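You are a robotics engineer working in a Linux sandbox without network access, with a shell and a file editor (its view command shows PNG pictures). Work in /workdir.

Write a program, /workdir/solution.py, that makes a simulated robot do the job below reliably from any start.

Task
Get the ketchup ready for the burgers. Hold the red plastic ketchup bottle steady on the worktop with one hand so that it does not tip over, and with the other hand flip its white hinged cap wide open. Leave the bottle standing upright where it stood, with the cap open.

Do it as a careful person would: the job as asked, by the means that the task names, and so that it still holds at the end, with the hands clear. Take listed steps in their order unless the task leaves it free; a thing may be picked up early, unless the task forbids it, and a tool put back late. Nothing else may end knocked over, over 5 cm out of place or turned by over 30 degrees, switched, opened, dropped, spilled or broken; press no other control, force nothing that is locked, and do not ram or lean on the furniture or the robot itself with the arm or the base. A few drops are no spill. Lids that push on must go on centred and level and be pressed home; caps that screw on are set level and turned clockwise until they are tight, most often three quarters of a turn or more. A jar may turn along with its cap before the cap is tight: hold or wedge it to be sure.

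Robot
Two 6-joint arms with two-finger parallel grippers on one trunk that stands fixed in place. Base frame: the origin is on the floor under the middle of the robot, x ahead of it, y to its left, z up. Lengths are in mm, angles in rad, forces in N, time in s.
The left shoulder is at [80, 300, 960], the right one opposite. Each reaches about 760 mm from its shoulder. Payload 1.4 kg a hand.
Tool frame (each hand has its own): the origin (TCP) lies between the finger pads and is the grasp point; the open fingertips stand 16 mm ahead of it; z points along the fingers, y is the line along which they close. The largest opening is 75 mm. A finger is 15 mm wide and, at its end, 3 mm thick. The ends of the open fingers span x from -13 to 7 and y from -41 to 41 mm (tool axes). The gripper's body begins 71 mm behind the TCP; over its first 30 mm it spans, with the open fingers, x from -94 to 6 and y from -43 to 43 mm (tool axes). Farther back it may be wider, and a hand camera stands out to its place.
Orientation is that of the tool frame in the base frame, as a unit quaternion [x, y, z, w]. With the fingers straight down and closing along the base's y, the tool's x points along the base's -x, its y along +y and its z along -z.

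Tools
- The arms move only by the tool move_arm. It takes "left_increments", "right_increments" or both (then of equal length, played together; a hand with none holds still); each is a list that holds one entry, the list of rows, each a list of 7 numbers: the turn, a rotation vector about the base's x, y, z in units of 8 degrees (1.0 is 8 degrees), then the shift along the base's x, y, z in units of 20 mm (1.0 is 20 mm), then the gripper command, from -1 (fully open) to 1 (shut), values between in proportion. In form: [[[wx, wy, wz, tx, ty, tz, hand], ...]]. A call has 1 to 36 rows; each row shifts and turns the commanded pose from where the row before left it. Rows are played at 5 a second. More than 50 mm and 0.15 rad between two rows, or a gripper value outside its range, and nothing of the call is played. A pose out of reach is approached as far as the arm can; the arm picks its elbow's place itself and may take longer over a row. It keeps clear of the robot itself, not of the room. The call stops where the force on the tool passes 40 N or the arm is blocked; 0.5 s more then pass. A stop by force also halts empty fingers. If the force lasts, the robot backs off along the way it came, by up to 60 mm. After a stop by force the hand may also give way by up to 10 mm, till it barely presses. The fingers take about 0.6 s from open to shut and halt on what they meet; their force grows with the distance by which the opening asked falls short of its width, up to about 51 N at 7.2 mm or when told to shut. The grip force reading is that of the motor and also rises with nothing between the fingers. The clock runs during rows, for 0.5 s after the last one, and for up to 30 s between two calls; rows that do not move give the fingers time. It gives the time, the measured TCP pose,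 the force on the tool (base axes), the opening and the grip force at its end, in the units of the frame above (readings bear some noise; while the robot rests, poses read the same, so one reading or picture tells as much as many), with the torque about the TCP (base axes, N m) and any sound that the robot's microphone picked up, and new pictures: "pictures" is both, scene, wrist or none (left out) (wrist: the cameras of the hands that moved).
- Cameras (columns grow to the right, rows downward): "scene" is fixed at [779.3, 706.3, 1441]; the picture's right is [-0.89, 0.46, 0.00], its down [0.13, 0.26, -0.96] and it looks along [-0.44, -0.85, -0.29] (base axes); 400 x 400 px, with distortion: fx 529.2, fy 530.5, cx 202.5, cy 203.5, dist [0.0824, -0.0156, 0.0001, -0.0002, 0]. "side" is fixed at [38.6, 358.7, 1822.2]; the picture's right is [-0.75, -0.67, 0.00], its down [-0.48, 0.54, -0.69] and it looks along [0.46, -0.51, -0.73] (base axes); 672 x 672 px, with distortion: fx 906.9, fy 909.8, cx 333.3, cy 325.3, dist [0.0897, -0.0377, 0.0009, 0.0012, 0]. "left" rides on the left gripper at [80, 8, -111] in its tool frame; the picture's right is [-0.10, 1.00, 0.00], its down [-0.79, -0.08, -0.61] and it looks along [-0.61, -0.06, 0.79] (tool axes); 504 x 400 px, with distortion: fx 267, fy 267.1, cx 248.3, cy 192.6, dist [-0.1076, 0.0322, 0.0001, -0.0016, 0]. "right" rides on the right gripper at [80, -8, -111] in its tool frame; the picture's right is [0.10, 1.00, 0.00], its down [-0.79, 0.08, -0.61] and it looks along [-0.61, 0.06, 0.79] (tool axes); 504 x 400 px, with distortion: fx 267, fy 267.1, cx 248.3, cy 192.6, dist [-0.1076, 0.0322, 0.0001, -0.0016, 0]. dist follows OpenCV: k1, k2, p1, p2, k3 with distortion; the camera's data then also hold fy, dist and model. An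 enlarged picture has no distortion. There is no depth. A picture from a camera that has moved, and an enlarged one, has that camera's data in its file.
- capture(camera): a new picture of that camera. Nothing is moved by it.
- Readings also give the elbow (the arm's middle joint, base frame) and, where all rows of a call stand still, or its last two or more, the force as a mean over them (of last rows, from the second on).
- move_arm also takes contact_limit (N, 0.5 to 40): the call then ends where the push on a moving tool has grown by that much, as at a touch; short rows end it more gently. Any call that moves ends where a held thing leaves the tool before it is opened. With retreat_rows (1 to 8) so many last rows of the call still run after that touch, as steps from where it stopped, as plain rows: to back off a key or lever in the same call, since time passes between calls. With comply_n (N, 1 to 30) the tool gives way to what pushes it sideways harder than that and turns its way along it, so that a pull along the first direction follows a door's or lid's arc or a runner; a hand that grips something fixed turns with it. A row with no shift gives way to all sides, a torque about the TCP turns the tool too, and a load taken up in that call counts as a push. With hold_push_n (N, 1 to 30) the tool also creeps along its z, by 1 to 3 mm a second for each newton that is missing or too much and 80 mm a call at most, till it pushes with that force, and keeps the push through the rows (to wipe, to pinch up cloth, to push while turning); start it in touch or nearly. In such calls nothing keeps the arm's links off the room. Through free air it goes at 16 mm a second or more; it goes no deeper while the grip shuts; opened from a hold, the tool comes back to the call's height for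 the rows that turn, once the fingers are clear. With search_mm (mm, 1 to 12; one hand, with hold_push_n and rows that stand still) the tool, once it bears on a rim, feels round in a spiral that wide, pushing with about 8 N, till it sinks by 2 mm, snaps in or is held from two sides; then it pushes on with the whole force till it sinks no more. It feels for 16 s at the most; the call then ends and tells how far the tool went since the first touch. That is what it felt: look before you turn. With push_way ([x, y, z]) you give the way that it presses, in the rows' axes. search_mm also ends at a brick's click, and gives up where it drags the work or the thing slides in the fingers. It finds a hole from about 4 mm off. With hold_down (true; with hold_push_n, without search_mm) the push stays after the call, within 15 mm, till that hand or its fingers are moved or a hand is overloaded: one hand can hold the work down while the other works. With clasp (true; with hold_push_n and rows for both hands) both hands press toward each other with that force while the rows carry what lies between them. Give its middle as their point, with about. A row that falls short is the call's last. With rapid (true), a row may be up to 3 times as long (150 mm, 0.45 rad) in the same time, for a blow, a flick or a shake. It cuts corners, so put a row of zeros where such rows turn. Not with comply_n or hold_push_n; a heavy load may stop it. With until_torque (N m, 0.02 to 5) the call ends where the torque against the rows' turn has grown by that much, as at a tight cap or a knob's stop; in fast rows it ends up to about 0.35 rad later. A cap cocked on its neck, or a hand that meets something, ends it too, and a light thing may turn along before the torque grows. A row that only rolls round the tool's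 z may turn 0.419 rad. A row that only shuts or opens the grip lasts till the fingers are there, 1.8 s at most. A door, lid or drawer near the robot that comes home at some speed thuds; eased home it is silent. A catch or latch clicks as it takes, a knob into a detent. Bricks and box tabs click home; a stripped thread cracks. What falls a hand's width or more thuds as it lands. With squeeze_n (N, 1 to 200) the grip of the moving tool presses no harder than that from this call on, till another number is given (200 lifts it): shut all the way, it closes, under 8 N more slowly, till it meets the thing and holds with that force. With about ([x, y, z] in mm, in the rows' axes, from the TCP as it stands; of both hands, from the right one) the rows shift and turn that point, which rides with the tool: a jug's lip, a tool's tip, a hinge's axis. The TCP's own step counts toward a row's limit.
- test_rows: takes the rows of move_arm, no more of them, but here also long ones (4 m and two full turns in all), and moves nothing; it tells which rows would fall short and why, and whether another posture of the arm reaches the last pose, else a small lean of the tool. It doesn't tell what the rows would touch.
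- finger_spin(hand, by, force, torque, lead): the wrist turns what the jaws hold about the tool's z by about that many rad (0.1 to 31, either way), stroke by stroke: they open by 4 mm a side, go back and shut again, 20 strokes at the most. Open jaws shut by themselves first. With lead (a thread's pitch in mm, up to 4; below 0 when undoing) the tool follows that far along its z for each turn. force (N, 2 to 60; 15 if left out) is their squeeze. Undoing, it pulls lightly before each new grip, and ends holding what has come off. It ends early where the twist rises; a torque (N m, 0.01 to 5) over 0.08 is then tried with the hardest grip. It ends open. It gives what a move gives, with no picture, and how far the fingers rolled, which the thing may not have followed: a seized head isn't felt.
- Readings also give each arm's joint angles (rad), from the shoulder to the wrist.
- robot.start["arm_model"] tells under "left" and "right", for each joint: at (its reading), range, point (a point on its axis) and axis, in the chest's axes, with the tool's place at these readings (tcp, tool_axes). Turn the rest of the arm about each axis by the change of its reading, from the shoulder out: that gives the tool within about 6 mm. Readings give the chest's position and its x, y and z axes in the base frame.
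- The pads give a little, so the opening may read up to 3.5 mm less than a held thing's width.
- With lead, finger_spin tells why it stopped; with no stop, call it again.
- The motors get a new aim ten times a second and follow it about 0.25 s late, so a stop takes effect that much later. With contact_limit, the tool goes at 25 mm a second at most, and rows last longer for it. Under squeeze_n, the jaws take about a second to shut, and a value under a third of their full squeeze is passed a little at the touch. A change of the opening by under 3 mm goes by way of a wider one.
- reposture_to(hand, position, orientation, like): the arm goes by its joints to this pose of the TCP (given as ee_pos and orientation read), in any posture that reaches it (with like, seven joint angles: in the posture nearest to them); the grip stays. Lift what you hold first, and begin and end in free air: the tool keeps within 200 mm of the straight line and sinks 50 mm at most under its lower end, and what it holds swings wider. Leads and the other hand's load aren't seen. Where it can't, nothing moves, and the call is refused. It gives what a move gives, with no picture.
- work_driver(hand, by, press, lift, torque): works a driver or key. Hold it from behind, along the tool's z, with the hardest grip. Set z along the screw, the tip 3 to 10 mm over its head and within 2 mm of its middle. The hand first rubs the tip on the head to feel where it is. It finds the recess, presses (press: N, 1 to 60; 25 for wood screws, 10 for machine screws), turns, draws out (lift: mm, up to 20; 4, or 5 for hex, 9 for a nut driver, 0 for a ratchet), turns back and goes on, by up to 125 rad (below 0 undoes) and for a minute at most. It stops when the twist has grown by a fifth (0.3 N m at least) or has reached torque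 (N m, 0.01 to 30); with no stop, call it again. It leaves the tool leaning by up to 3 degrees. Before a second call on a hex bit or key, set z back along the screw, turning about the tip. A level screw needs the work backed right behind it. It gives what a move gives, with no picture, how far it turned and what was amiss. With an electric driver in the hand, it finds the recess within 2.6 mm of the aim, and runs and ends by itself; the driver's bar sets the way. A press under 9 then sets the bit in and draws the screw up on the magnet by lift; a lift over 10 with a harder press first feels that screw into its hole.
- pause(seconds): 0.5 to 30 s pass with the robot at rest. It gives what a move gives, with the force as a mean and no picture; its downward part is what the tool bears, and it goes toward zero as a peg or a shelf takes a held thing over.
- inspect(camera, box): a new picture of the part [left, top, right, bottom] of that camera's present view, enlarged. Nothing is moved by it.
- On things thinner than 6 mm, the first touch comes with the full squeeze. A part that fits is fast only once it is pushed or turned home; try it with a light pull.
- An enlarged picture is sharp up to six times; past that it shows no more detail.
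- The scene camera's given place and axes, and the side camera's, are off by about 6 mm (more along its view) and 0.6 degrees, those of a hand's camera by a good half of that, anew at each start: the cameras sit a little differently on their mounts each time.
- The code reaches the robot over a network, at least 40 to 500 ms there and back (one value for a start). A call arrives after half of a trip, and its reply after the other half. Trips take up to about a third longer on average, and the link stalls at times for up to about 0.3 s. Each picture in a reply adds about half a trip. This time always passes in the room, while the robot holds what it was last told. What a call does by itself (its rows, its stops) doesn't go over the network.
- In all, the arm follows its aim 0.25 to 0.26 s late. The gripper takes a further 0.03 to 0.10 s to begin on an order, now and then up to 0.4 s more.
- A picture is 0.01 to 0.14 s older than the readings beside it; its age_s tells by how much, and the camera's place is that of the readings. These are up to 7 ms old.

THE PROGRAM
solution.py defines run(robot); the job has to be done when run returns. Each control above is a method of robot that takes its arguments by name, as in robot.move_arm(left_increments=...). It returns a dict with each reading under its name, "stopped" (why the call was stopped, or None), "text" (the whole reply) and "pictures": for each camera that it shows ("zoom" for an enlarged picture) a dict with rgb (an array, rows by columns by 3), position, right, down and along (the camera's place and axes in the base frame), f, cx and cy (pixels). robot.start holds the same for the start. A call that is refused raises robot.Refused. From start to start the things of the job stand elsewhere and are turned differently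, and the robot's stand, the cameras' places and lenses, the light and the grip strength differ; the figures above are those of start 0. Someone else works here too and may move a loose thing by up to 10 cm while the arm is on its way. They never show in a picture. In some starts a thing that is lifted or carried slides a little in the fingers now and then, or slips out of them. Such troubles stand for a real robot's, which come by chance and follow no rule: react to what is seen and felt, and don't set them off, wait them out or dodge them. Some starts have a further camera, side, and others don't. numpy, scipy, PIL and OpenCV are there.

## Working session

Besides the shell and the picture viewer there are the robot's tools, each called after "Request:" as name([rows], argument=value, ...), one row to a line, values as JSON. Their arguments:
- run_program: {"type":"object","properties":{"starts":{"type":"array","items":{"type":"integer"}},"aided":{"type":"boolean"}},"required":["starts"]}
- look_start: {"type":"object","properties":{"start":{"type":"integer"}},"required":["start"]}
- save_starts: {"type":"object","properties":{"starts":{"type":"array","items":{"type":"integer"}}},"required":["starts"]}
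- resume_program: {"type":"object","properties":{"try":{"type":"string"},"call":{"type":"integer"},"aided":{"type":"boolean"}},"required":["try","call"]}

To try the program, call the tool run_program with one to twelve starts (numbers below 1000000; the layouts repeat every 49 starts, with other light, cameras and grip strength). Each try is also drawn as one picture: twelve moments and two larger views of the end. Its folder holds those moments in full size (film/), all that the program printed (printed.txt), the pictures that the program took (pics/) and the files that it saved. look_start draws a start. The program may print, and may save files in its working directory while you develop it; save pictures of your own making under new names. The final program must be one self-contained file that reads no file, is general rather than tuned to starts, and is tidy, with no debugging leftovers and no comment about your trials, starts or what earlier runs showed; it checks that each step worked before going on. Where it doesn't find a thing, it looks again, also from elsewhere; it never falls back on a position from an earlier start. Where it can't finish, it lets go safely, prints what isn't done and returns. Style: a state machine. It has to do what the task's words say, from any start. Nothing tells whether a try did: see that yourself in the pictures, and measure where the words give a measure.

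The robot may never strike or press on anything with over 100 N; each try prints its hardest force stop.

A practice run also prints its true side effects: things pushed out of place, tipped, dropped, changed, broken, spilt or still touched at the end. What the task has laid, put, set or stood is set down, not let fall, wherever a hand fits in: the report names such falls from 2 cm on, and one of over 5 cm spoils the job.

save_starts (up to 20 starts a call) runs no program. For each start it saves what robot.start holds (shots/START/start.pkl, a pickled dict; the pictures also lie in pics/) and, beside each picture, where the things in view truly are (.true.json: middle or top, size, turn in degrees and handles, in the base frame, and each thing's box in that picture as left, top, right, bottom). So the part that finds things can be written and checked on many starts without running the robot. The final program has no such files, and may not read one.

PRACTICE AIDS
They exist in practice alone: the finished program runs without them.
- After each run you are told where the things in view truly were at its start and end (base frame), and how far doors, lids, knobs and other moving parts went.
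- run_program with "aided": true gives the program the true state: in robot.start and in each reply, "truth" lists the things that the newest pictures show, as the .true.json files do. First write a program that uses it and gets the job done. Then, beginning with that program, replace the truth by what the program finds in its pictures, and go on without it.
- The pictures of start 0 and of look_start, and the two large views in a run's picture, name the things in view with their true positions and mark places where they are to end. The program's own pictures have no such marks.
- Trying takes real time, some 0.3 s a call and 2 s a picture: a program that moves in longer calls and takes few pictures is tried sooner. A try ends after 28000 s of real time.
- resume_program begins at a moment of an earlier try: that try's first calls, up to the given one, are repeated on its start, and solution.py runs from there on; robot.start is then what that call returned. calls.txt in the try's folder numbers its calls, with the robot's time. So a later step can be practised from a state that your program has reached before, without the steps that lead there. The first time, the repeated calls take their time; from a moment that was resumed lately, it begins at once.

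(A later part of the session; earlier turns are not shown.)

```bash
cd /workdir; ls; ls src dev; cat src/a_head.py src/b_vision.py
```

```text
dev
grid.py
kin0.py
mk.sh
mk2.sh
mksig.py
mont.py
multi.py
pics
runs
shape.py
sheet.py
shots
solution.py
src
start0
summ.py
t_find.py
t_find2.py
tips.py
dev:
e1.py
e2.py
e2b.py
e3.py
e4.py
e5.py
e6.py
e7.py
e8.py
e9.py
f1.py
f2.py
f3.py
g1.py
g2.py
g3.py
g4.py
g5.py
g6.py
g7.py
g8.py
g9.py
h1.py
h2.py
h3.py
lib.py
lib2.py
sig.py
vis.py

src:
a_head.py
b_vision.py
c_arm.py
x_1.py
x_2.py
x_base.py
z_log.py
"""Hold the ketchup bottle with one hand and flip its cap wide open with the other.

Lengths are in mm, angles in degrees, forces in N. The bottle's own frame has its origin in the
middle of the foot, x along the broad side, z up, the cap's tab toward -y and its hinge toward +y.
"""
from collections import Counter
from enum import Enum, auto
from typing import NamedTuple

import cv2
import numpy as np
from scipy.interpolate import PchipInterpolator
from scipy.ndimage import map_coordinates
from scipy.spatial.transform import Rotation

UP = np.array([0.0, 0.0, 1.0])


# ---------------------------------------------------------------- geometry

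def unit(v):
    return v / (np.linalg.norm(v, axis=-1, keepdims=True) + 1e-12)


def dot(a, b):
    return (a * b).sum(-1)


def wrap(angle):
    return (angle + 180) % 360 - 180


def level(heading):
    return np.array([np.cos(np.radians(heading)), np.sin(np.radians(heading)), 0.0])


def heading_of(v):
    return np.degrees(np.arctan2(v[1], v[0]))


def turned(axis, angle):
    return Rotation.from_euler(axis, angle, degrees=True).as_matrix()


def tool_axes(heading, pitch, roll=0.0):
    """Axes of a hand that points along heading and pitch degrees below the level."""
    return Rotation.from_euler("ZYZ", [heading, 90 + pitch, roll], degrees=True).as_matrix()


class Pose(NamedTuple):
    place: np.ndarray
    axes: np.ndarray

    def out(self, points):
        return np.asarray(points, float) @ self.axes.T + self.place

    def into(self, points):
        return (np.asarray(points, float) - self.place) @ self.axes

    @property
    def yaw(self):
        return heading_of(self.axes[:, 0])


# ---------------------------------------------------------------- the bottle's shape

# height, half width, half depth and squareness of the body's cross-sections
SECTIONS = np.array([
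    [0, 36.0, 23.0, 2.6], [5, 40.3, 24.9, 2.65], [20, 40.6, 25.7, 2.65], [40, 40.8, 26.2, 2.65],
    [60, 38.7, 25.6, 2.65], [75, 37.5, 25.1, 2.65], [90, 39.4, 25.6, 2.65],
    [110, 40.8, 25.9, 2.65], [128, 40.0, 25.3, 2.65], [140, 35.3, 22.3, 2.65],
    [152, 29.0, 19.8, 2.5], [165, 22.2, 19.8, 2.2], [175, 17.6, 17.8, 2.0], [182, 16.8, 16.8, 2.0]])
SECTION_AT = PchipInterpolator(SECTIONS[:, 0], SECTIONS[:, 1:])
# side (sign of y), lower edge, upper edge and share of the width; the larger is under the tab
LABELS = ((-1, 25.5, 112.0, 0.949), (1, 30.0, 98.9, 0.880))
CAP_RADIUS = 20.0
COLLAR_FOOT = 181.0
HINGE = np.array([0.0, 20.0, 197.0])
LID_THICKNESS = 8.0


def skin(z, bearing):
    a, b, n = np.moveaxis(SECTION_AT(z), -1, 0)
    r = (np.abs(np.cos(bearing) / a) ** n + np.abs(np.sin(bearing) / b) ** n) ** (-1 / n)
    return np.stack([r * np.cos(bearing), r * np.sin(bearing), z + 0 * r], -1)


def skin_and_normal(z, bearing):
    p = skin(z, bearing)
    return p, unit(np.cross(skin(z, bearing + 1e-3) - p, skin(z + 0.05, bearing) - p))


def label_span(z, share):
    a, b, n = np.moveaxis(SECTION_AT(z), -1, 0)
    return np.arctan2(a * share, b * (1 - share ** n) ** (1 / n))


def border_lines():
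    """Points where the red ends on the skin, with normal, tangent and the way out of the red."""
    lines = [(np.full(56, 2.0), np.linspace(-np.pi, np.pi, 56, endpoint=False), -1, 0)]
    for side, low, high, share in LABELS:
        z, across = np.linspace(low + 3, high - 3, 24), np.linspace(-0.95, 0.95, 24)
        middle = side * np.pi / 2
        lines += [(z, middle + s * label_span(z, share), 0, -s) for s in (1, -1)]
        lines += [(np.full(24, h), middle + across * label_span(h, share), s, 0)
                  for h, s in ((low, 1), (high, -1))]
    parts = []
    for z, bearing, rise, swing in lines:
        p, normal = skin_and_normal(z, bearing)
        out = skin(z + 0.1 * rise, bearing + 0.002 * swing) - p
        parts.append([p, normal, np.gradient(p, axis=0), out])
    return np.concatenate(parts, axis=1)


SKIN = skin_and_normal(np.arange(3, COLLAR_FOOT, 2.0)[:, None], np.linspace(0, 2 * np.pi, 121)[None])
BORDERS = border_lines()


def red_outline(eye):
    """Edges of the red as seen from eye (bottle frame): points and the way out of the red."""
    p, n = SKIN
    facing = dot(eye - p, n)
    i, j = np.nonzero(facing[:, :-1] * facing[:, 1:] < 0)
    share = (facing[i, j] / (facing[i, j] - facing[i, j + 1]))[:, None]
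    rim, rim_out = (a[i, j] + share * (a[i, j + 1] - a[i, j]) for a in (p, n))
    bare = np.ones(len(rim), bool)
    for side, low, high, width in LABELS:
        bearing = np.abs(np.arctan2(rim[:, 0], side * rim[:, 1]))
        bare &= ((rim[:, 2] < low - 2) | (rim[:, 2] > high + 2)
                 | (bearing > label_span(rim[:, 2], width) + 0.25))

    p, n, tangent, out = BORDERS
    view = unit(eye - p)
    across = np.cross(tangent, view)
    across *= np.sign(dot(across, out))[:, None]
    shown = dot(unit(view[:, :2]), unit(n[:, :2])) > 0.3
    points, ways = np.vstack([rim[bare], p[shown]]), np.vstack([rim_out[bare], across[shown]])

    radius = SECTIONS[-1, 1]
    if eye[2] > COLLAR_FOOT:
        radius = CAP_RADIUS
        rise = (COLLAR_FOOT - points[:, 2:]) / (eye[2] - points[:, 2:])
        clear = np.linalg.norm((points + (eye - points) * rise)[:, :2], axis=1) > radius + 1.5
        points, ways = points[clear], ways[clear]
    bearing = np.arctan2(eye[1], eye[0]) + np.linspace(-0.85, 0.85, 30)
    collar = np.c_[radius * np.cos(bearing), radius * np.sin(bearing), np.full(30, COLLAR_FOOT)]
    across = np.cross(np.gradient(collar, axis=0), eye - collar)
    return np.vstack([points, collar]), unit(np.vstack([ways, across * np.sign(across[:, 2:])]))


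# ---------------------------------------------------------------- seeing

RED = 0.24  # least (R - G) / (R + G + B) of the bottle's plastic
GOOD_FIT = 0.42  # least share of the outline that has to lie on red edges


def sample(image, uv):
    return map_coordinates(image, [uv[..., 1], uv[..., 0]], order=1, mode="nearest")


class View:
    """A picture with its camera."""

    def __init__(self, picture):
        self.rgb = picture["rgb"]
        self.eye = np.array(picture["position"], float)
        self.axes = np.array([picture["right"], picture["down"], picture["along"]], float)
        self.focal = np.array([picture["f"], picture.get("fy", picture["f"])])
        self.centre = np.array([picture["cx"], picture["cy"]])
        self.dist = np.array(picture.get("dist", np.zeros(5)), float)
        self.size = np.array(self.rgb.shape[1::-1])
        smooth = cv2.GaussianBlur(self.rgb.astype(np.float32), (0, 0), 0.8)
        self.red = smooth[..., 0] - 1.25 * smooth[..., 1]
        self.redness = (smooth[..., 0] - smooth[..., 1]) / (smooth.sum(2) + 20)

    def project(self, points):
        q = (np.asarray(points) - self.eye) @ self.axes.T
        x, y = np.moveaxis(q[..., :2] / np.maximum(q[..., 2:], 1), -1, 0)
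        k1, k2, p1, p2, k3 = self.dist
        r2 = np.minimum(x * x + y * y, 2.5)
        k = 1 + r2 * (k1 + r2 * (k2 + r2 * k3))
        bent = [x * k + 2 * p1 * x * y + p2 * (r2 + 2 * x * x),
                y * k + 2 * p2 * x * y + p1 * (r2 + 2 * y * y)]
        return np.stack(bent, -1) * self.focal + self.centre

    def rays(self, uv):
        flat = (np.asarray(uv, float).reshape(-1, 1, 2) - self.centre) / self.focal
        xy = cv2.undistortPoints(flat, np.eye(3), self.dist).reshape(-1, 2)
        return unit(np.c_[xy, np.ones(len(xy))] @ self.axes)

    def scale(self, points):
        """Pixels to the mm at these points."""
        return self.focal[0] / np.maximum((points - self.eye) @ self.axes[2], 1)

    def inside(self, uv, margin=3):
        return ((uv > margin) & (uv < self.size - 1 - margin)).all(-1)


def red_edge_offsets(view, points, ways, reach):
    """Seek the end of the red along each way: offset in mm, way in the picture, whether found."""
    uv, scale = view.project(points), view.scale(points)
    tangent = view.project(points + 0.2 * np.cross(ways, unit(points - view.eye))) - uv
    across = unit(np.c_[tangent[:, 1], -tangent[:, 0]])
    across *= np.sign(dot(across, view.project(points + 0.2 * ways) - uv))[:, None]
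    span = int(reach * np.median(scale) + 2)
    steps = np.arange(-span - 4, span + 4.01, 0.5)
    track = uv[:, None] + across[:, None] * steps[None, :, None]
    red, redness = sample(view.red, track), sample(view.redness, track)
    steps, track = steps[8:-8], track[:, 8:-8]
    drop, before, after = red[:, 6:-10] - red[:, 10:-6], redness[:, 2:-14], redness[:, 14:-2]
    deeper = sample(view.redness, track - (across * 3 * scale[:, None])[:, None])
    edge = ((np.maximum(deeper, before) > 0.22) & (before > 0.14) & (drop > 5)
            & (after < np.minimum(0.6 * before, 0.25)) & view.inside(track))
    row = np.arange(len(points))
    best = np.argmax(np.where(edge, drop, -1) * (1 - 0.4 * np.abs(steps) / span), 1)
    found = edge[row, best] & (best > 0) & (best < len(steps) - 1)
    best = np.clip(best, 1, len(steps) - 2)
    a, b, c = drop[row, best - 1], drop[row, best], drop[row, best + 1]
    pixels = steps[best] + 0.5 * np.clip((a - c) / (2 * np.minimum(a - 2 * b + c, -1e-6)), -1, 1)
    return pixels / scale, across, found


def shown_outline(view, bottle, above):
    points, ways = red_outline(bottle.into(view.eye))
    keep = (points[:, 2] >= above) & view.inside(view.project(bottle.out(points)))
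    return bottle.out(points[keep]), ways[keep] @ bottle.axes.T


def fit_bottle(view, bottle, doubt, reaches=(8, 8, 6, 4, 3, 2, 1.5, 1.5), above=0.0):
    """Lay the bottle's outline on the red edges; gives its pose and the share of edges that fit.

    doubt is how far the given pose may be off: shift, tilt and yaw.
    """
    shift, tilt, yaw = doubt
    stiffness = 1 / np.r_[[shift] * 3, np.radians([tilt, tilt, yaw])] ** 2
    pivot = np.array([0, 0, (above + COLLAR_FOOT) / 2])
    total = np.zeros(6)
    for reach in reaches:
        points, ways = shown_outline(view, bottle, above)
        if len(points) < 30:
            return bottle, 0.0
        offsets, across, found = red_edge_offsets(view, points, ways, reach)
        if found.sum() < 15:
            return bottle, 0.0
        middle, uv = bottle.out(pivot), view.project(points)
        slope = np.stack([dot(view.project(points + 0.1 * e) - uv, across) for e in np.eye(3)], 1)
        slope *= 10 / view.scale(points)[:, None]
        jacobian, offsets = np.c_[slope, np.cross(points - middle, slope)][found], offsets[found]
        prior, step = stiffness * reach ** 2, np.zeros(6)
        for width in (0.6, 0.6, 0.25, 0.25, 0.25, 0.25):
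            weighed = jacobian.T / (1 + ((offsets - jacobian @ step) / (reach * width)) ** 2) ** 2
            step = np.linalg.solve(weighed @ jacobian + np.diag(prior),
                                   weighed @ offsets - prior * total)
        total += step
        axes = Rotation.from_rotvec(step[3:]).as_matrix() @ bottle.axes
        bottle = Pose(middle + step[:3] - axes @ pivot, axes)
    return bottle, np.sum(np.abs(offsets - jacobian @ step) < 0.8) / len(points)


def slide_bottle(view, bottle, span, above=0.0):
    """Shift the bottle, across the view mostly, to where its outline best encloses red."""
    points, ways = (a[::3] for a in shown_outline(view, bottle, above))
    if len(points) < 10:
        return bottle
    ahead = unit(points.mean(0) - view.eye)
    aside = unit(np.cross(ahead, UP))
    steps = np.arange(-span, span + 0.1, 3)
    grid = np.array(np.meshgrid(steps, steps, [-0.3 * span, 0, 0.3 * span])).reshape(3, -1).T
    shifts = grid @ np.array([aside, np.cross(aside, ahead), ahead])
    mask = cv2.GaussianBlur((view.redness > RED).astype(np.float32), (0, 0), 1.5)
    inner, outer = (view.project(points + s * ways + shifts[:, None]) for s in (-3, 3))
    score = (sample(mask, inner) - sample(mask, outer)) * (view.inside(inner) & view.inside(outer))
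    return Pose(bottle.place + shifts[np.argmax(score.sum(1))], bottle.axes)


def red_patches(view):
    """For the largest red patches: level direction, breadth and rise of the top (as slopes)."""
    _, patch, stats, _ = cv2.connectedComponentsWithStats((view.redness > RED).astype(np.uint8))
    area = stats[:, cv2.CC_STAT_AREA]
    for k in 1 + np.argsort(-area[1:])[:3]:
        if area[k] >= 100:
            rays = view.rays(np.argwhere(patch == k)[:, ::-1])
            ahead = unit(rays.mean(0) * [1, 1, 0])
            aside, rise = np.array([np.cross(UP, ahead), UP]) @ rays.T / (rays @ ahead)
            yield ahead, np.ptp(aside) + 3 / view.focal[0], rise.max()


def half_turn(bottle):
    return Pose(bottle.place, bottle.axes @ turned("z", 180))


def tab_evidence(view, bottle):
    """Above zero if the taller label, which is under the tab, lies where this pose has it."""
    evidence = 0.0
    for side in (-1, 1):
        bearing = side * np.pi / 2 + np.linspace(-0.9, 0.9, 19)
        p, n = skin_and_normal(np.array([[102.5], [104.0], [105.5]]), bearing[None])
        uv = view.project(bottle.out(p))
        weight = np.maximum(dot(unit(bottle.into(view.eye) - p), n) - 0.15, 0) * view.inside(uv)
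        evidence += side * np.mean(weight * np.sign(sample(view.redness, uv) - RED))
    return evidence


def find_bottle(view, tilt):
    """Seek the bottle in the whole view; gives its pose or None."""
    doubt = (100, tilt, 25)
    for ahead, breadth, rise in red_patches(view):
        tries = []
        for yaw in range(0, 360, 20):
            axes = turned("z", yaw)
            distance = np.ptp(SKIN[0] @ axes.T @ np.cross(UP, ahead)) / breadth
            guess = Pose(view.eye + distance * (ahead + rise * UP) - COLLAR_FOOT * UP, axes)
            tries.append(fit_bottle(view, guess, doubt, (14, 10, 8, 6, 4, 2.5, 1.5)))
        bottle = max(tries, key=lambda t: t[1])[0]
        if tab_evidence(view, bottle) < 0:
            bottle = half_turn(bottle)
        bottle, share = fit_bottle(view, bottle, doubt)
        if share > GOOD_FIT:
            return bottle
    return None


def fingertip_ray(view, guess):
    """Ray to the dark fingertip that should show near the point guess."""
    corner = view.project(guess).astype(int) - 22
    crop = view.rgb[corner[1]:corner[1] + 47, corner[0]:corner[0] + 44]
    grey = cv2.resize(crop, None, fx=8, fy=8, interpolation=cv2.INTER_CUBIC).mean(2)
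    grey = cv2.GaussianBlur(grey, (0, 0), 3)
    dark = grey < (np.percentile(grey, 4) + np.median(grey[:160])) / 2
    patch = cv2.connectedComponents(dark.astype(np.uint8))[1]
    rows, columns = np.nonzero(patch == 1 + np.bincount(patch[-1], minlength=2)[1:].argmax())
    tip = np.array([columns[rows < rows.min() + 16].mean() + 0.5, rows.min()])
    return view.rays(corner + tip / 8 - 0.5)[0]


def box_around(view, point, radius):
    """The part of the view that shows radius mm around point."""
    half = int(min(radius * view.scale(point), view.size.min() / 2))
    u, v = np.clip(view.project(point), half, view.size - half).astype(int).tolist()
    return [u - half, v - half, u + half, v + half]
```

```bash
cd /workdir; cat src/c_arm.py src/z_log.py src/x_base.py; cat mk2.sh
```

```text
# ---------------------------------------------------------------- the arms

FULL_OPENING = 75.0
UPPER_ARM, FOREARM, WRIST_LINK = 264.0, 252.0, 74.0
WRIST_IN_TOOL = np.array([-44.0, 0.0, -166.3])


class Arm:
    """One arm with its camera, and the bottle's pose as that arm's own readings have it."""

    def __init__(self, robot, side, readings):
        self.robot, self.side, self.readings = robot, side, readings
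        self.base = np.array([60.0, 300.0 if side == "left" else -300.0, 960.0])
        self.opening = FULL_OPENING
        self.lean = np.eye(3)  # turns the orientation that is read into the true one
        self.mount = np.zeros(3)  # where the camera truly sits, from its given place (tool axes)
        self.bottle = None

    @property
    def pose(self):
        axes = Rotation.from_quat(self.readings[self.side + "_orientation"]).as_matrix()
        return Pose(np.array(self.readings[self.side + "_ee_pos"], float), self.lean @ axes)

    @property
    def width(self):
        return self.readings[self.side + "_grip_width"]

    def strain(self, pose):
        """Near 0 where the arm takes this pose with ease, from 1 on where it is at a limit."""
        wrist, ahead = pose.out(WRIST_IN_TOOL), pose.axes[:, 2]
        outward = unit((wrist - self.base) * [1, 1, 0])
        link = unit(dot(ahead, outward) * outward + ahead[2] * UP)
        span = wrist - WRIST_LINK * link - self.base - 20 * outward
        length = np.linalg.norm(span)
        cosine = (FOREARM ** 2 + length ** 2 - UPPER_ARM ** 2) / (2 * FOREARM * length)
        forearm = np.arctan2(span[2], dot(span, outward)) - np.arccos(np.clip(cosine, -1, 1))
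        bend = np.degrees(forearm - np.arctan2(link[2], dot(link, outward))) - 14
        aside = abs(wrap(heading_of(ahead) - heading_of(outward)))
        return max((length - 460) / 50, (abs(bend) - 55) / 30, (aside - 45) / 40, 0.0)

    def play(self, steps, **options):
        """Play rows given as (turn, shift); gives why the call was stopped, or None."""
        grip = float(np.clip(1 - 2 * self.opening / FULL_OPENING, -1, 1))
        rows = [np.r_[np.asarray(turn) / 8, np.asarray(shift) / 20, grip].tolist()
                for turn, shift in steps]
        reply = self.robot.move_arm(**{self.side + "_increments": [rows]}, **options)
        self.readings.update(reply)
        return reply["stopped"]

    def grip(self, opening, rows=1, **options):
        self.opening = opening
        return self.play([(np.zeros(3), np.zeros(3))] * rows, **options)

    def way_to(self, goal):
        pose = self.pose
        turn = Rotation.from_matrix(goal.axes @ pose.axes.T).as_rotvec(degrees=True)
        return turn, goal.place - pose.place

    def move(self, goal, step=25.0, **options):
        turn, shift = self.way_to(goal)
        rows = int(min(36, 1 + max(np.linalg.norm(shift) / step, np.linalg.norm(turn) / 6)))
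        return self.play([(turn / rows, shift / rows)] * rows, **options)

    def settle(self, goal, within=1.5, tries=4, step=15.0):
        """The joints are soft, so the rest of the way is asked for again till the hand is there."""
        for _ in range(tries):
            self.move(goal, step)
            if np.linalg.norm(goal.place - self.pose.place) < within:
                break
        return np.linalg.norm(goal.place - self.pose.place)

    def corrected(self, picture):
        view, pose = View(picture), self.pose
        view.eye = pose.out(self.mount) + self.lean @ (view.eye - pose.place)
        view.axes = view.axes @ self.lean.T
        return view

    def look(self):
        return self.corrected(self.robot.capture(camera=self.side)["pictures"][self.side])

    def look_closer(self, view, point, radius):
        reply = self.robot.inspect(camera=self.side, box=box_around(view, point, radius))
        return self.corrected(reply["pictures"]["zoom"])

    def learn_mount(self, view):
        """Place the camera so that the fingertips show where they are."""
        pose, total, moment = self.pose, np.zeros((3, 3)), np.zeros(3)
        for side in (-1, 1):
            tip = pose.out([6.1, side * (self.width / 2 + 1.95), 16])
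            ray = fingertip_ray(view, tip)
            across = np.eye(3) - np.outer(ray, ray)
            total += across
            moment += across @ (tip - view.eye)
        shift = np.linalg.lstsq(total, moment, rcond=None)[0] @ pose.axes
        if np.linalg.norm(shift) < 15:
            self.mount = self.mount + shift

    def learn_lean(self, bottle):
        """The bottle stands upright, so the tilt that it shows is the hand's own."""
        tilt = Rotation.align_vectors([UP], [bottle.axes[:, 2]])[0].as_matrix()
        hand = self.pose.place
        self.lean = tilt @ self.lean
        self.bottle = Pose(hand + tilt @ (bottle.place - hand), tilt @ bottle.axes)

    def at(self, back, height, heading, pitch, aside=0.0, roll=0.0):
        """Pose of the hand that points along heading (bottle frame), back mm short of the axis."""
        place = height * UP - back * level(heading) + aside * level(heading + 90)
        return Pose(self.bottle.out(place), self.bottle.axes @ tool_axes(heading, pitch, roll))


# ---- development harness
import pickle
np.set_printoptions(suppress=True,precision=1,linewidth=200)
class Logged:
    def __init__(s,robot): s._r=robot; s.start=robot.start; s.Refused=robot.Refused; s.log=[('start',{},robot.start)]; s.T={}; s.last={}; s.note(robot.start); s.T0=dict(s.T)
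    def note(s,r):
        s.last.update({k:v for k,v in r.items() if k!='pictures'})
        for t in r.get('truth') or []: s.T[t['name'].split()[-1]]=t
    def __getattr__(s,n):
        def f(**kw):
            r=getattr(s._r,n)(**kw); s.log.append((n,kw,r)); s.note(r)
            if r.get('stopped') and 'held thing' not in r['stopped']: print('   STOP call',len(s.log)-1,r['stopped'][:110])
            return r
        return f
    def save(s): pickle.dump(s.log,open('out.pkl','wb'))
def I(v): return str([int(round(float(x))) for x in v]).replace(' ','')
def track(arm,span=30,doubt=(15,4,6),above=0,zoom=None,lean=True):
    v=arm.look(); b=slide_bottle(v,arm.bottle,span,above) if span else arm.bottle
    b,sh=fit_bottle(v,b,doubt,above=above)
    if zoom:
        v=arm.look_closer(v,b.out([0,0,zoom[0]]),zoom[1]); b,sh=fit_bottle(v,b,doubt,(4,3,2,1.5,1.5),above)
    old=arm.bottle.into(arm.pose.place)
    if lean: arm.learn_lean(b)
    else: arm.bottle=b
    if VERB: print('  see',arm.side[0],I(arm.bottle.into(arm.pose.place)),'d',arm.bottle.into(arm.pose.place)-old,'yaw %.1f'%b.yaw,'lean',Rotation.from_matrix(arm.lean).as_rotvec(degrees=True),'%.2f'%sh)
    return sh
VERB=False
class X:
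    def __init__(s,robot):
        s.robot=robot; s.rd=dict(robot.start); s.arms=[Arm(robot,k,s.rd) for k in ('left','right')]
    def start(s,delta,hz=52,hp=30):
        robot=s.robot; b=robot.T['bottle']; s.c=np.array([*b['centre'][:2],910.]); s.scene=View(robot.start['pictures']['scene'])
        for a in s.arms:
            a.learn_mount(a.corrected(robot.start['pictures'][a.side]))
            p=a.pose; h0=heading_of(p.place-a.base); h1=heading_of(s.c-a.base)
            a.move(Pose(np.r_[p.place[:2],max(p.place[2],1000)]-20*level(h0),p.axes),40)
            for h in (h0,h1): a.move(Pose(a.base+215*level(h)+130*UP,tool_axes(h,35)),40)
            v=a.look(); f=find_bottle(v,5); v=a.look_closer(v,f.out([0,0,100]),140); f=find_bottle(v,5); a.learn_lean(f)
            if VERB: print(a.side,I(a.bottle.place-s.c),'yaw %.0f'%wrap(f.yaw-b['yaw']),'ev %.2f'%tab_evidence(v,f),'mount',a.mount)
            if abs(wrap(f.yaw-b['yaw']))>90: a.bottle=half_turn(a.bottle)
        h=(b['yaw']+90)%180-90; s.hb=hb=h-b['yaw']; s.hold,s.lid=s.arms if h<0 else s.arms[::-1]; s.H=H=hb+(delta if h<0 else -delta)
        A,B=s.hold,s.lid
        print('holder',A.side,'gamma %.0f'%wrap(H-90),'strain %.1f %.1f'%(A.strain(A.at(12,hz,hb,hp)),B.strain(B.at(0,186,H,20))))
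        A.move(A.at(130,115,hb,hp)); track(A,40)
        B.opening=60; B.move(B.at(110,190,H,28)); track(B,40)
        B.settle(B.at(55,186,H,22),3,2); track(B,20,(10,2,3),60,(140,80))
        A.settle(A.at(80,hz+10,hb,hp),3,2); track(A,20)
        A.settle(A.at(12,hz,hb,hp)); track(A,0,(5,1,2))
        A.settle(A.at(12,hz,hb,hp))
    def near(s): return track(s.lid,12,(3,.5,1),135,(180,55),False)
    def swing(s,angle,n,lift=0,**kw):
        B=s.lid; p=B.pose.place; h=B.bottle.out(HINGE); ax=-B.bottle.axes[:,0]
        P=[h+Rotation.from_rotvec(ax*angle*i/n,degrees=True).apply(p-h) for i in range(n+1)]
        return B.play([(ax*angle/n,P[i+1]-P[i]+lift/n*UP) for i in range(n)],**kw)
    def brief(s,tag,pic=True):
        r=s.robot; stop=(r.last.get('stopped') or '')[11:16]; click='CLICK' if 'click' in s.rd['text'] else ''
        if pic: r.inspect(camera='scene',box=box_around(s.scene,s.c+200*UP,70))
        b,l=r.T['bottle'],r.T['lid']; B=s.lid; p=B.bottle.into(B.pose.place)@turned('z',s.H)
        print('  ',tag,'#%d'%(len(r.log)-1),'b',I(np.array(b['centre'])-s.c-98*UP),'piv',I(np.array(l['pivot'])-r.T0['lid']['pivot']),b.get('top_z','rigid'),'LID',l['now'],'loc',I(p),'w %.1f %.0f'%(B.width,s.rd[B.side+'_grasp_force']),'wh',s.hold.width,click); return l['now']
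def run(robot):
    r=Logged(robot)
    try: exp(X(r),start_no(robot))
    finally: r.save()
#!/bin/bash
cat src/a_head.py src/b_vision.py src/c_arm.py src/z_log.py dev/sig.py src/x_base.py src/$1.py > solution.py
```

```bash
cd /workdir; cat src/x_1.py src/x_2.py; cat sheet.py multi.py; ls runs 2>/dev/null | tail -5
```

```text
def exp(x,no):
    z,back={26:(180,0),75:(174,0),33:(180,8),34:(174,8),0:(180,0),19:(174,0),11:(180,8),30:(174,8)}[no]
    x.start(90); A,B,H=x.hold,x.lid,x.H; print('z',z,'back',back)
    def near(): return track(B,0,(3,.5,1),135,(170,50),False)
    B.settle(B.at(back,z+6,H,22)); near(); x.brief('rigid')
    A.grip(0,squeeze_n=25)
    for k in range(2):
        B.opening=56; B.settle(B.at(back,z,H,22)); near(); B.settle(B.at(back,z,H,22))
        B.grip(0,squeeze_n=200); x.brief('pinch')
        B.play([(np.zeros(3),15*UP)]*6); x.brief('pull')
        B.grip(56); a=x.brief('let go')
        if a>10: break
def exp(x,no):
    delta,z,sq={26:(120,186,200),21:(120,186,30),33:(120,182,200),34:(120,190,30),17:(65,186,200),36:(135,186,40),0:(120,186,200),19:(120,186,30),11:(120,182,200),30:(120,190,30),25:(65,186,200),38:(135,186,40)}[no]
    x.start(delta); A,B,H=x.hold,x.lid,x.H; print('z',z,'sq',sq)
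    A.grip(0,squeeze_n=25)
    for k in range(3):
        B.opening=60
        if k: B.settle(B.at(55,205,H,22),3,2)
        x.near(); B.settle(B.at(0,z,H,22)); x.near(); B.settle(B.at(0,z,H,22)); x.brief('pre')
        B.grip(28,3,squeeze_n=sq); x.brief('pinch')
        x.swing(24,4); x.brief('swing')
        B.grip(60); a=x.brief('let go')
        if a>8: break
import sys,glob,cv2,numpy as np,os
# sheet.py run cols width [indices or glob]
run=sys.argv[1]; n=int(sys.argv[2]); w=int(sys.argv[3])
fs=[f for f in sorted(glob.glob(f'runs/{run}/pics/*.png')) if not os.path.basename(f).startswith('000')]
if len(sys.argv)>4: fs=eval('fs'+sys.argv[4]) if sys.argv[4].startswith('[') and ':' in sys.argv[4] else [fs[i] for i in eval(sys.argv[4])]
ims=[]
for f in fs:
    im=cv2.imread(f); k=w/max(im.shape[:2]); im=cv2.resize(im,None,fx=k,fy=k,interpolation=cv2.INTER_AREA if k<1 else cv2.INTER_CUBIC)
    o=np.zeros((w,w,3),np.uint8); o[:im.shape[0],:im.shape[1]]=im; cv2.putText(o,os.path.basename(f)[:-4],(5,18),0,0.55,(0,255,255),1); ims.append(o)
while len(ims)%n: ims.append(ims[0]*0)
cv2.imwrite('pics/a.png',np.vstack([np.hstack(ims[i:i+n]) for i in range(0,len(ims),n)]))
import sys,glob,cv2,numpy as np,os
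# multi.py runprefix kind n width : last n pictures of that kind of each start, one row a start
pre,kind,n,w=sys.argv[1],sys.argv[2],int(sys.argv[3]),int(sys.argv[4]); rows=[]
for r in sorted(glob.glob(f'runs/{pre}*'),key=lambda s:int(s.split('start')[1])):
    fs=[f for f in sorted(glob.glob(f'{r}/pics/*{kind}*.png')) if not os.path.basename(f).startswith('000')]; fs=eval('fs'+sys.argv[5])[:n] if len(sys.argv)>5 else fs[-n:]; ims=[]
    for f in fs:
        im=cv2.imread(f); k=w/max(im.shape[:2]); im=cv2.resize(im,None,fx=k,fy=k,interpolation=cv2.INTER_AREA if k<1 else cv2.INTER_CUBIC); im=(255*(im/255)**.7).astype(np.uint8)
        o=np.zeros((w,w,3),np.uint8); o[:im.shape[0],:im.shape[1]]=im; cv2.putText(o,r.split('start')[1]+' '+os.path.basename(f)[:-4],(5,18),0,0.55,(0,255,255),1); ims.append(o)
    while len(ims)<n: ims.append(np.zeros((w,w,3),np.uint8))
    rows.append(np.hstack(ims))
cv2.imwrite('pics/a.png',np.vstack(rows))
033_start30
033_start33
033_start34
033_start36
033_start38
```

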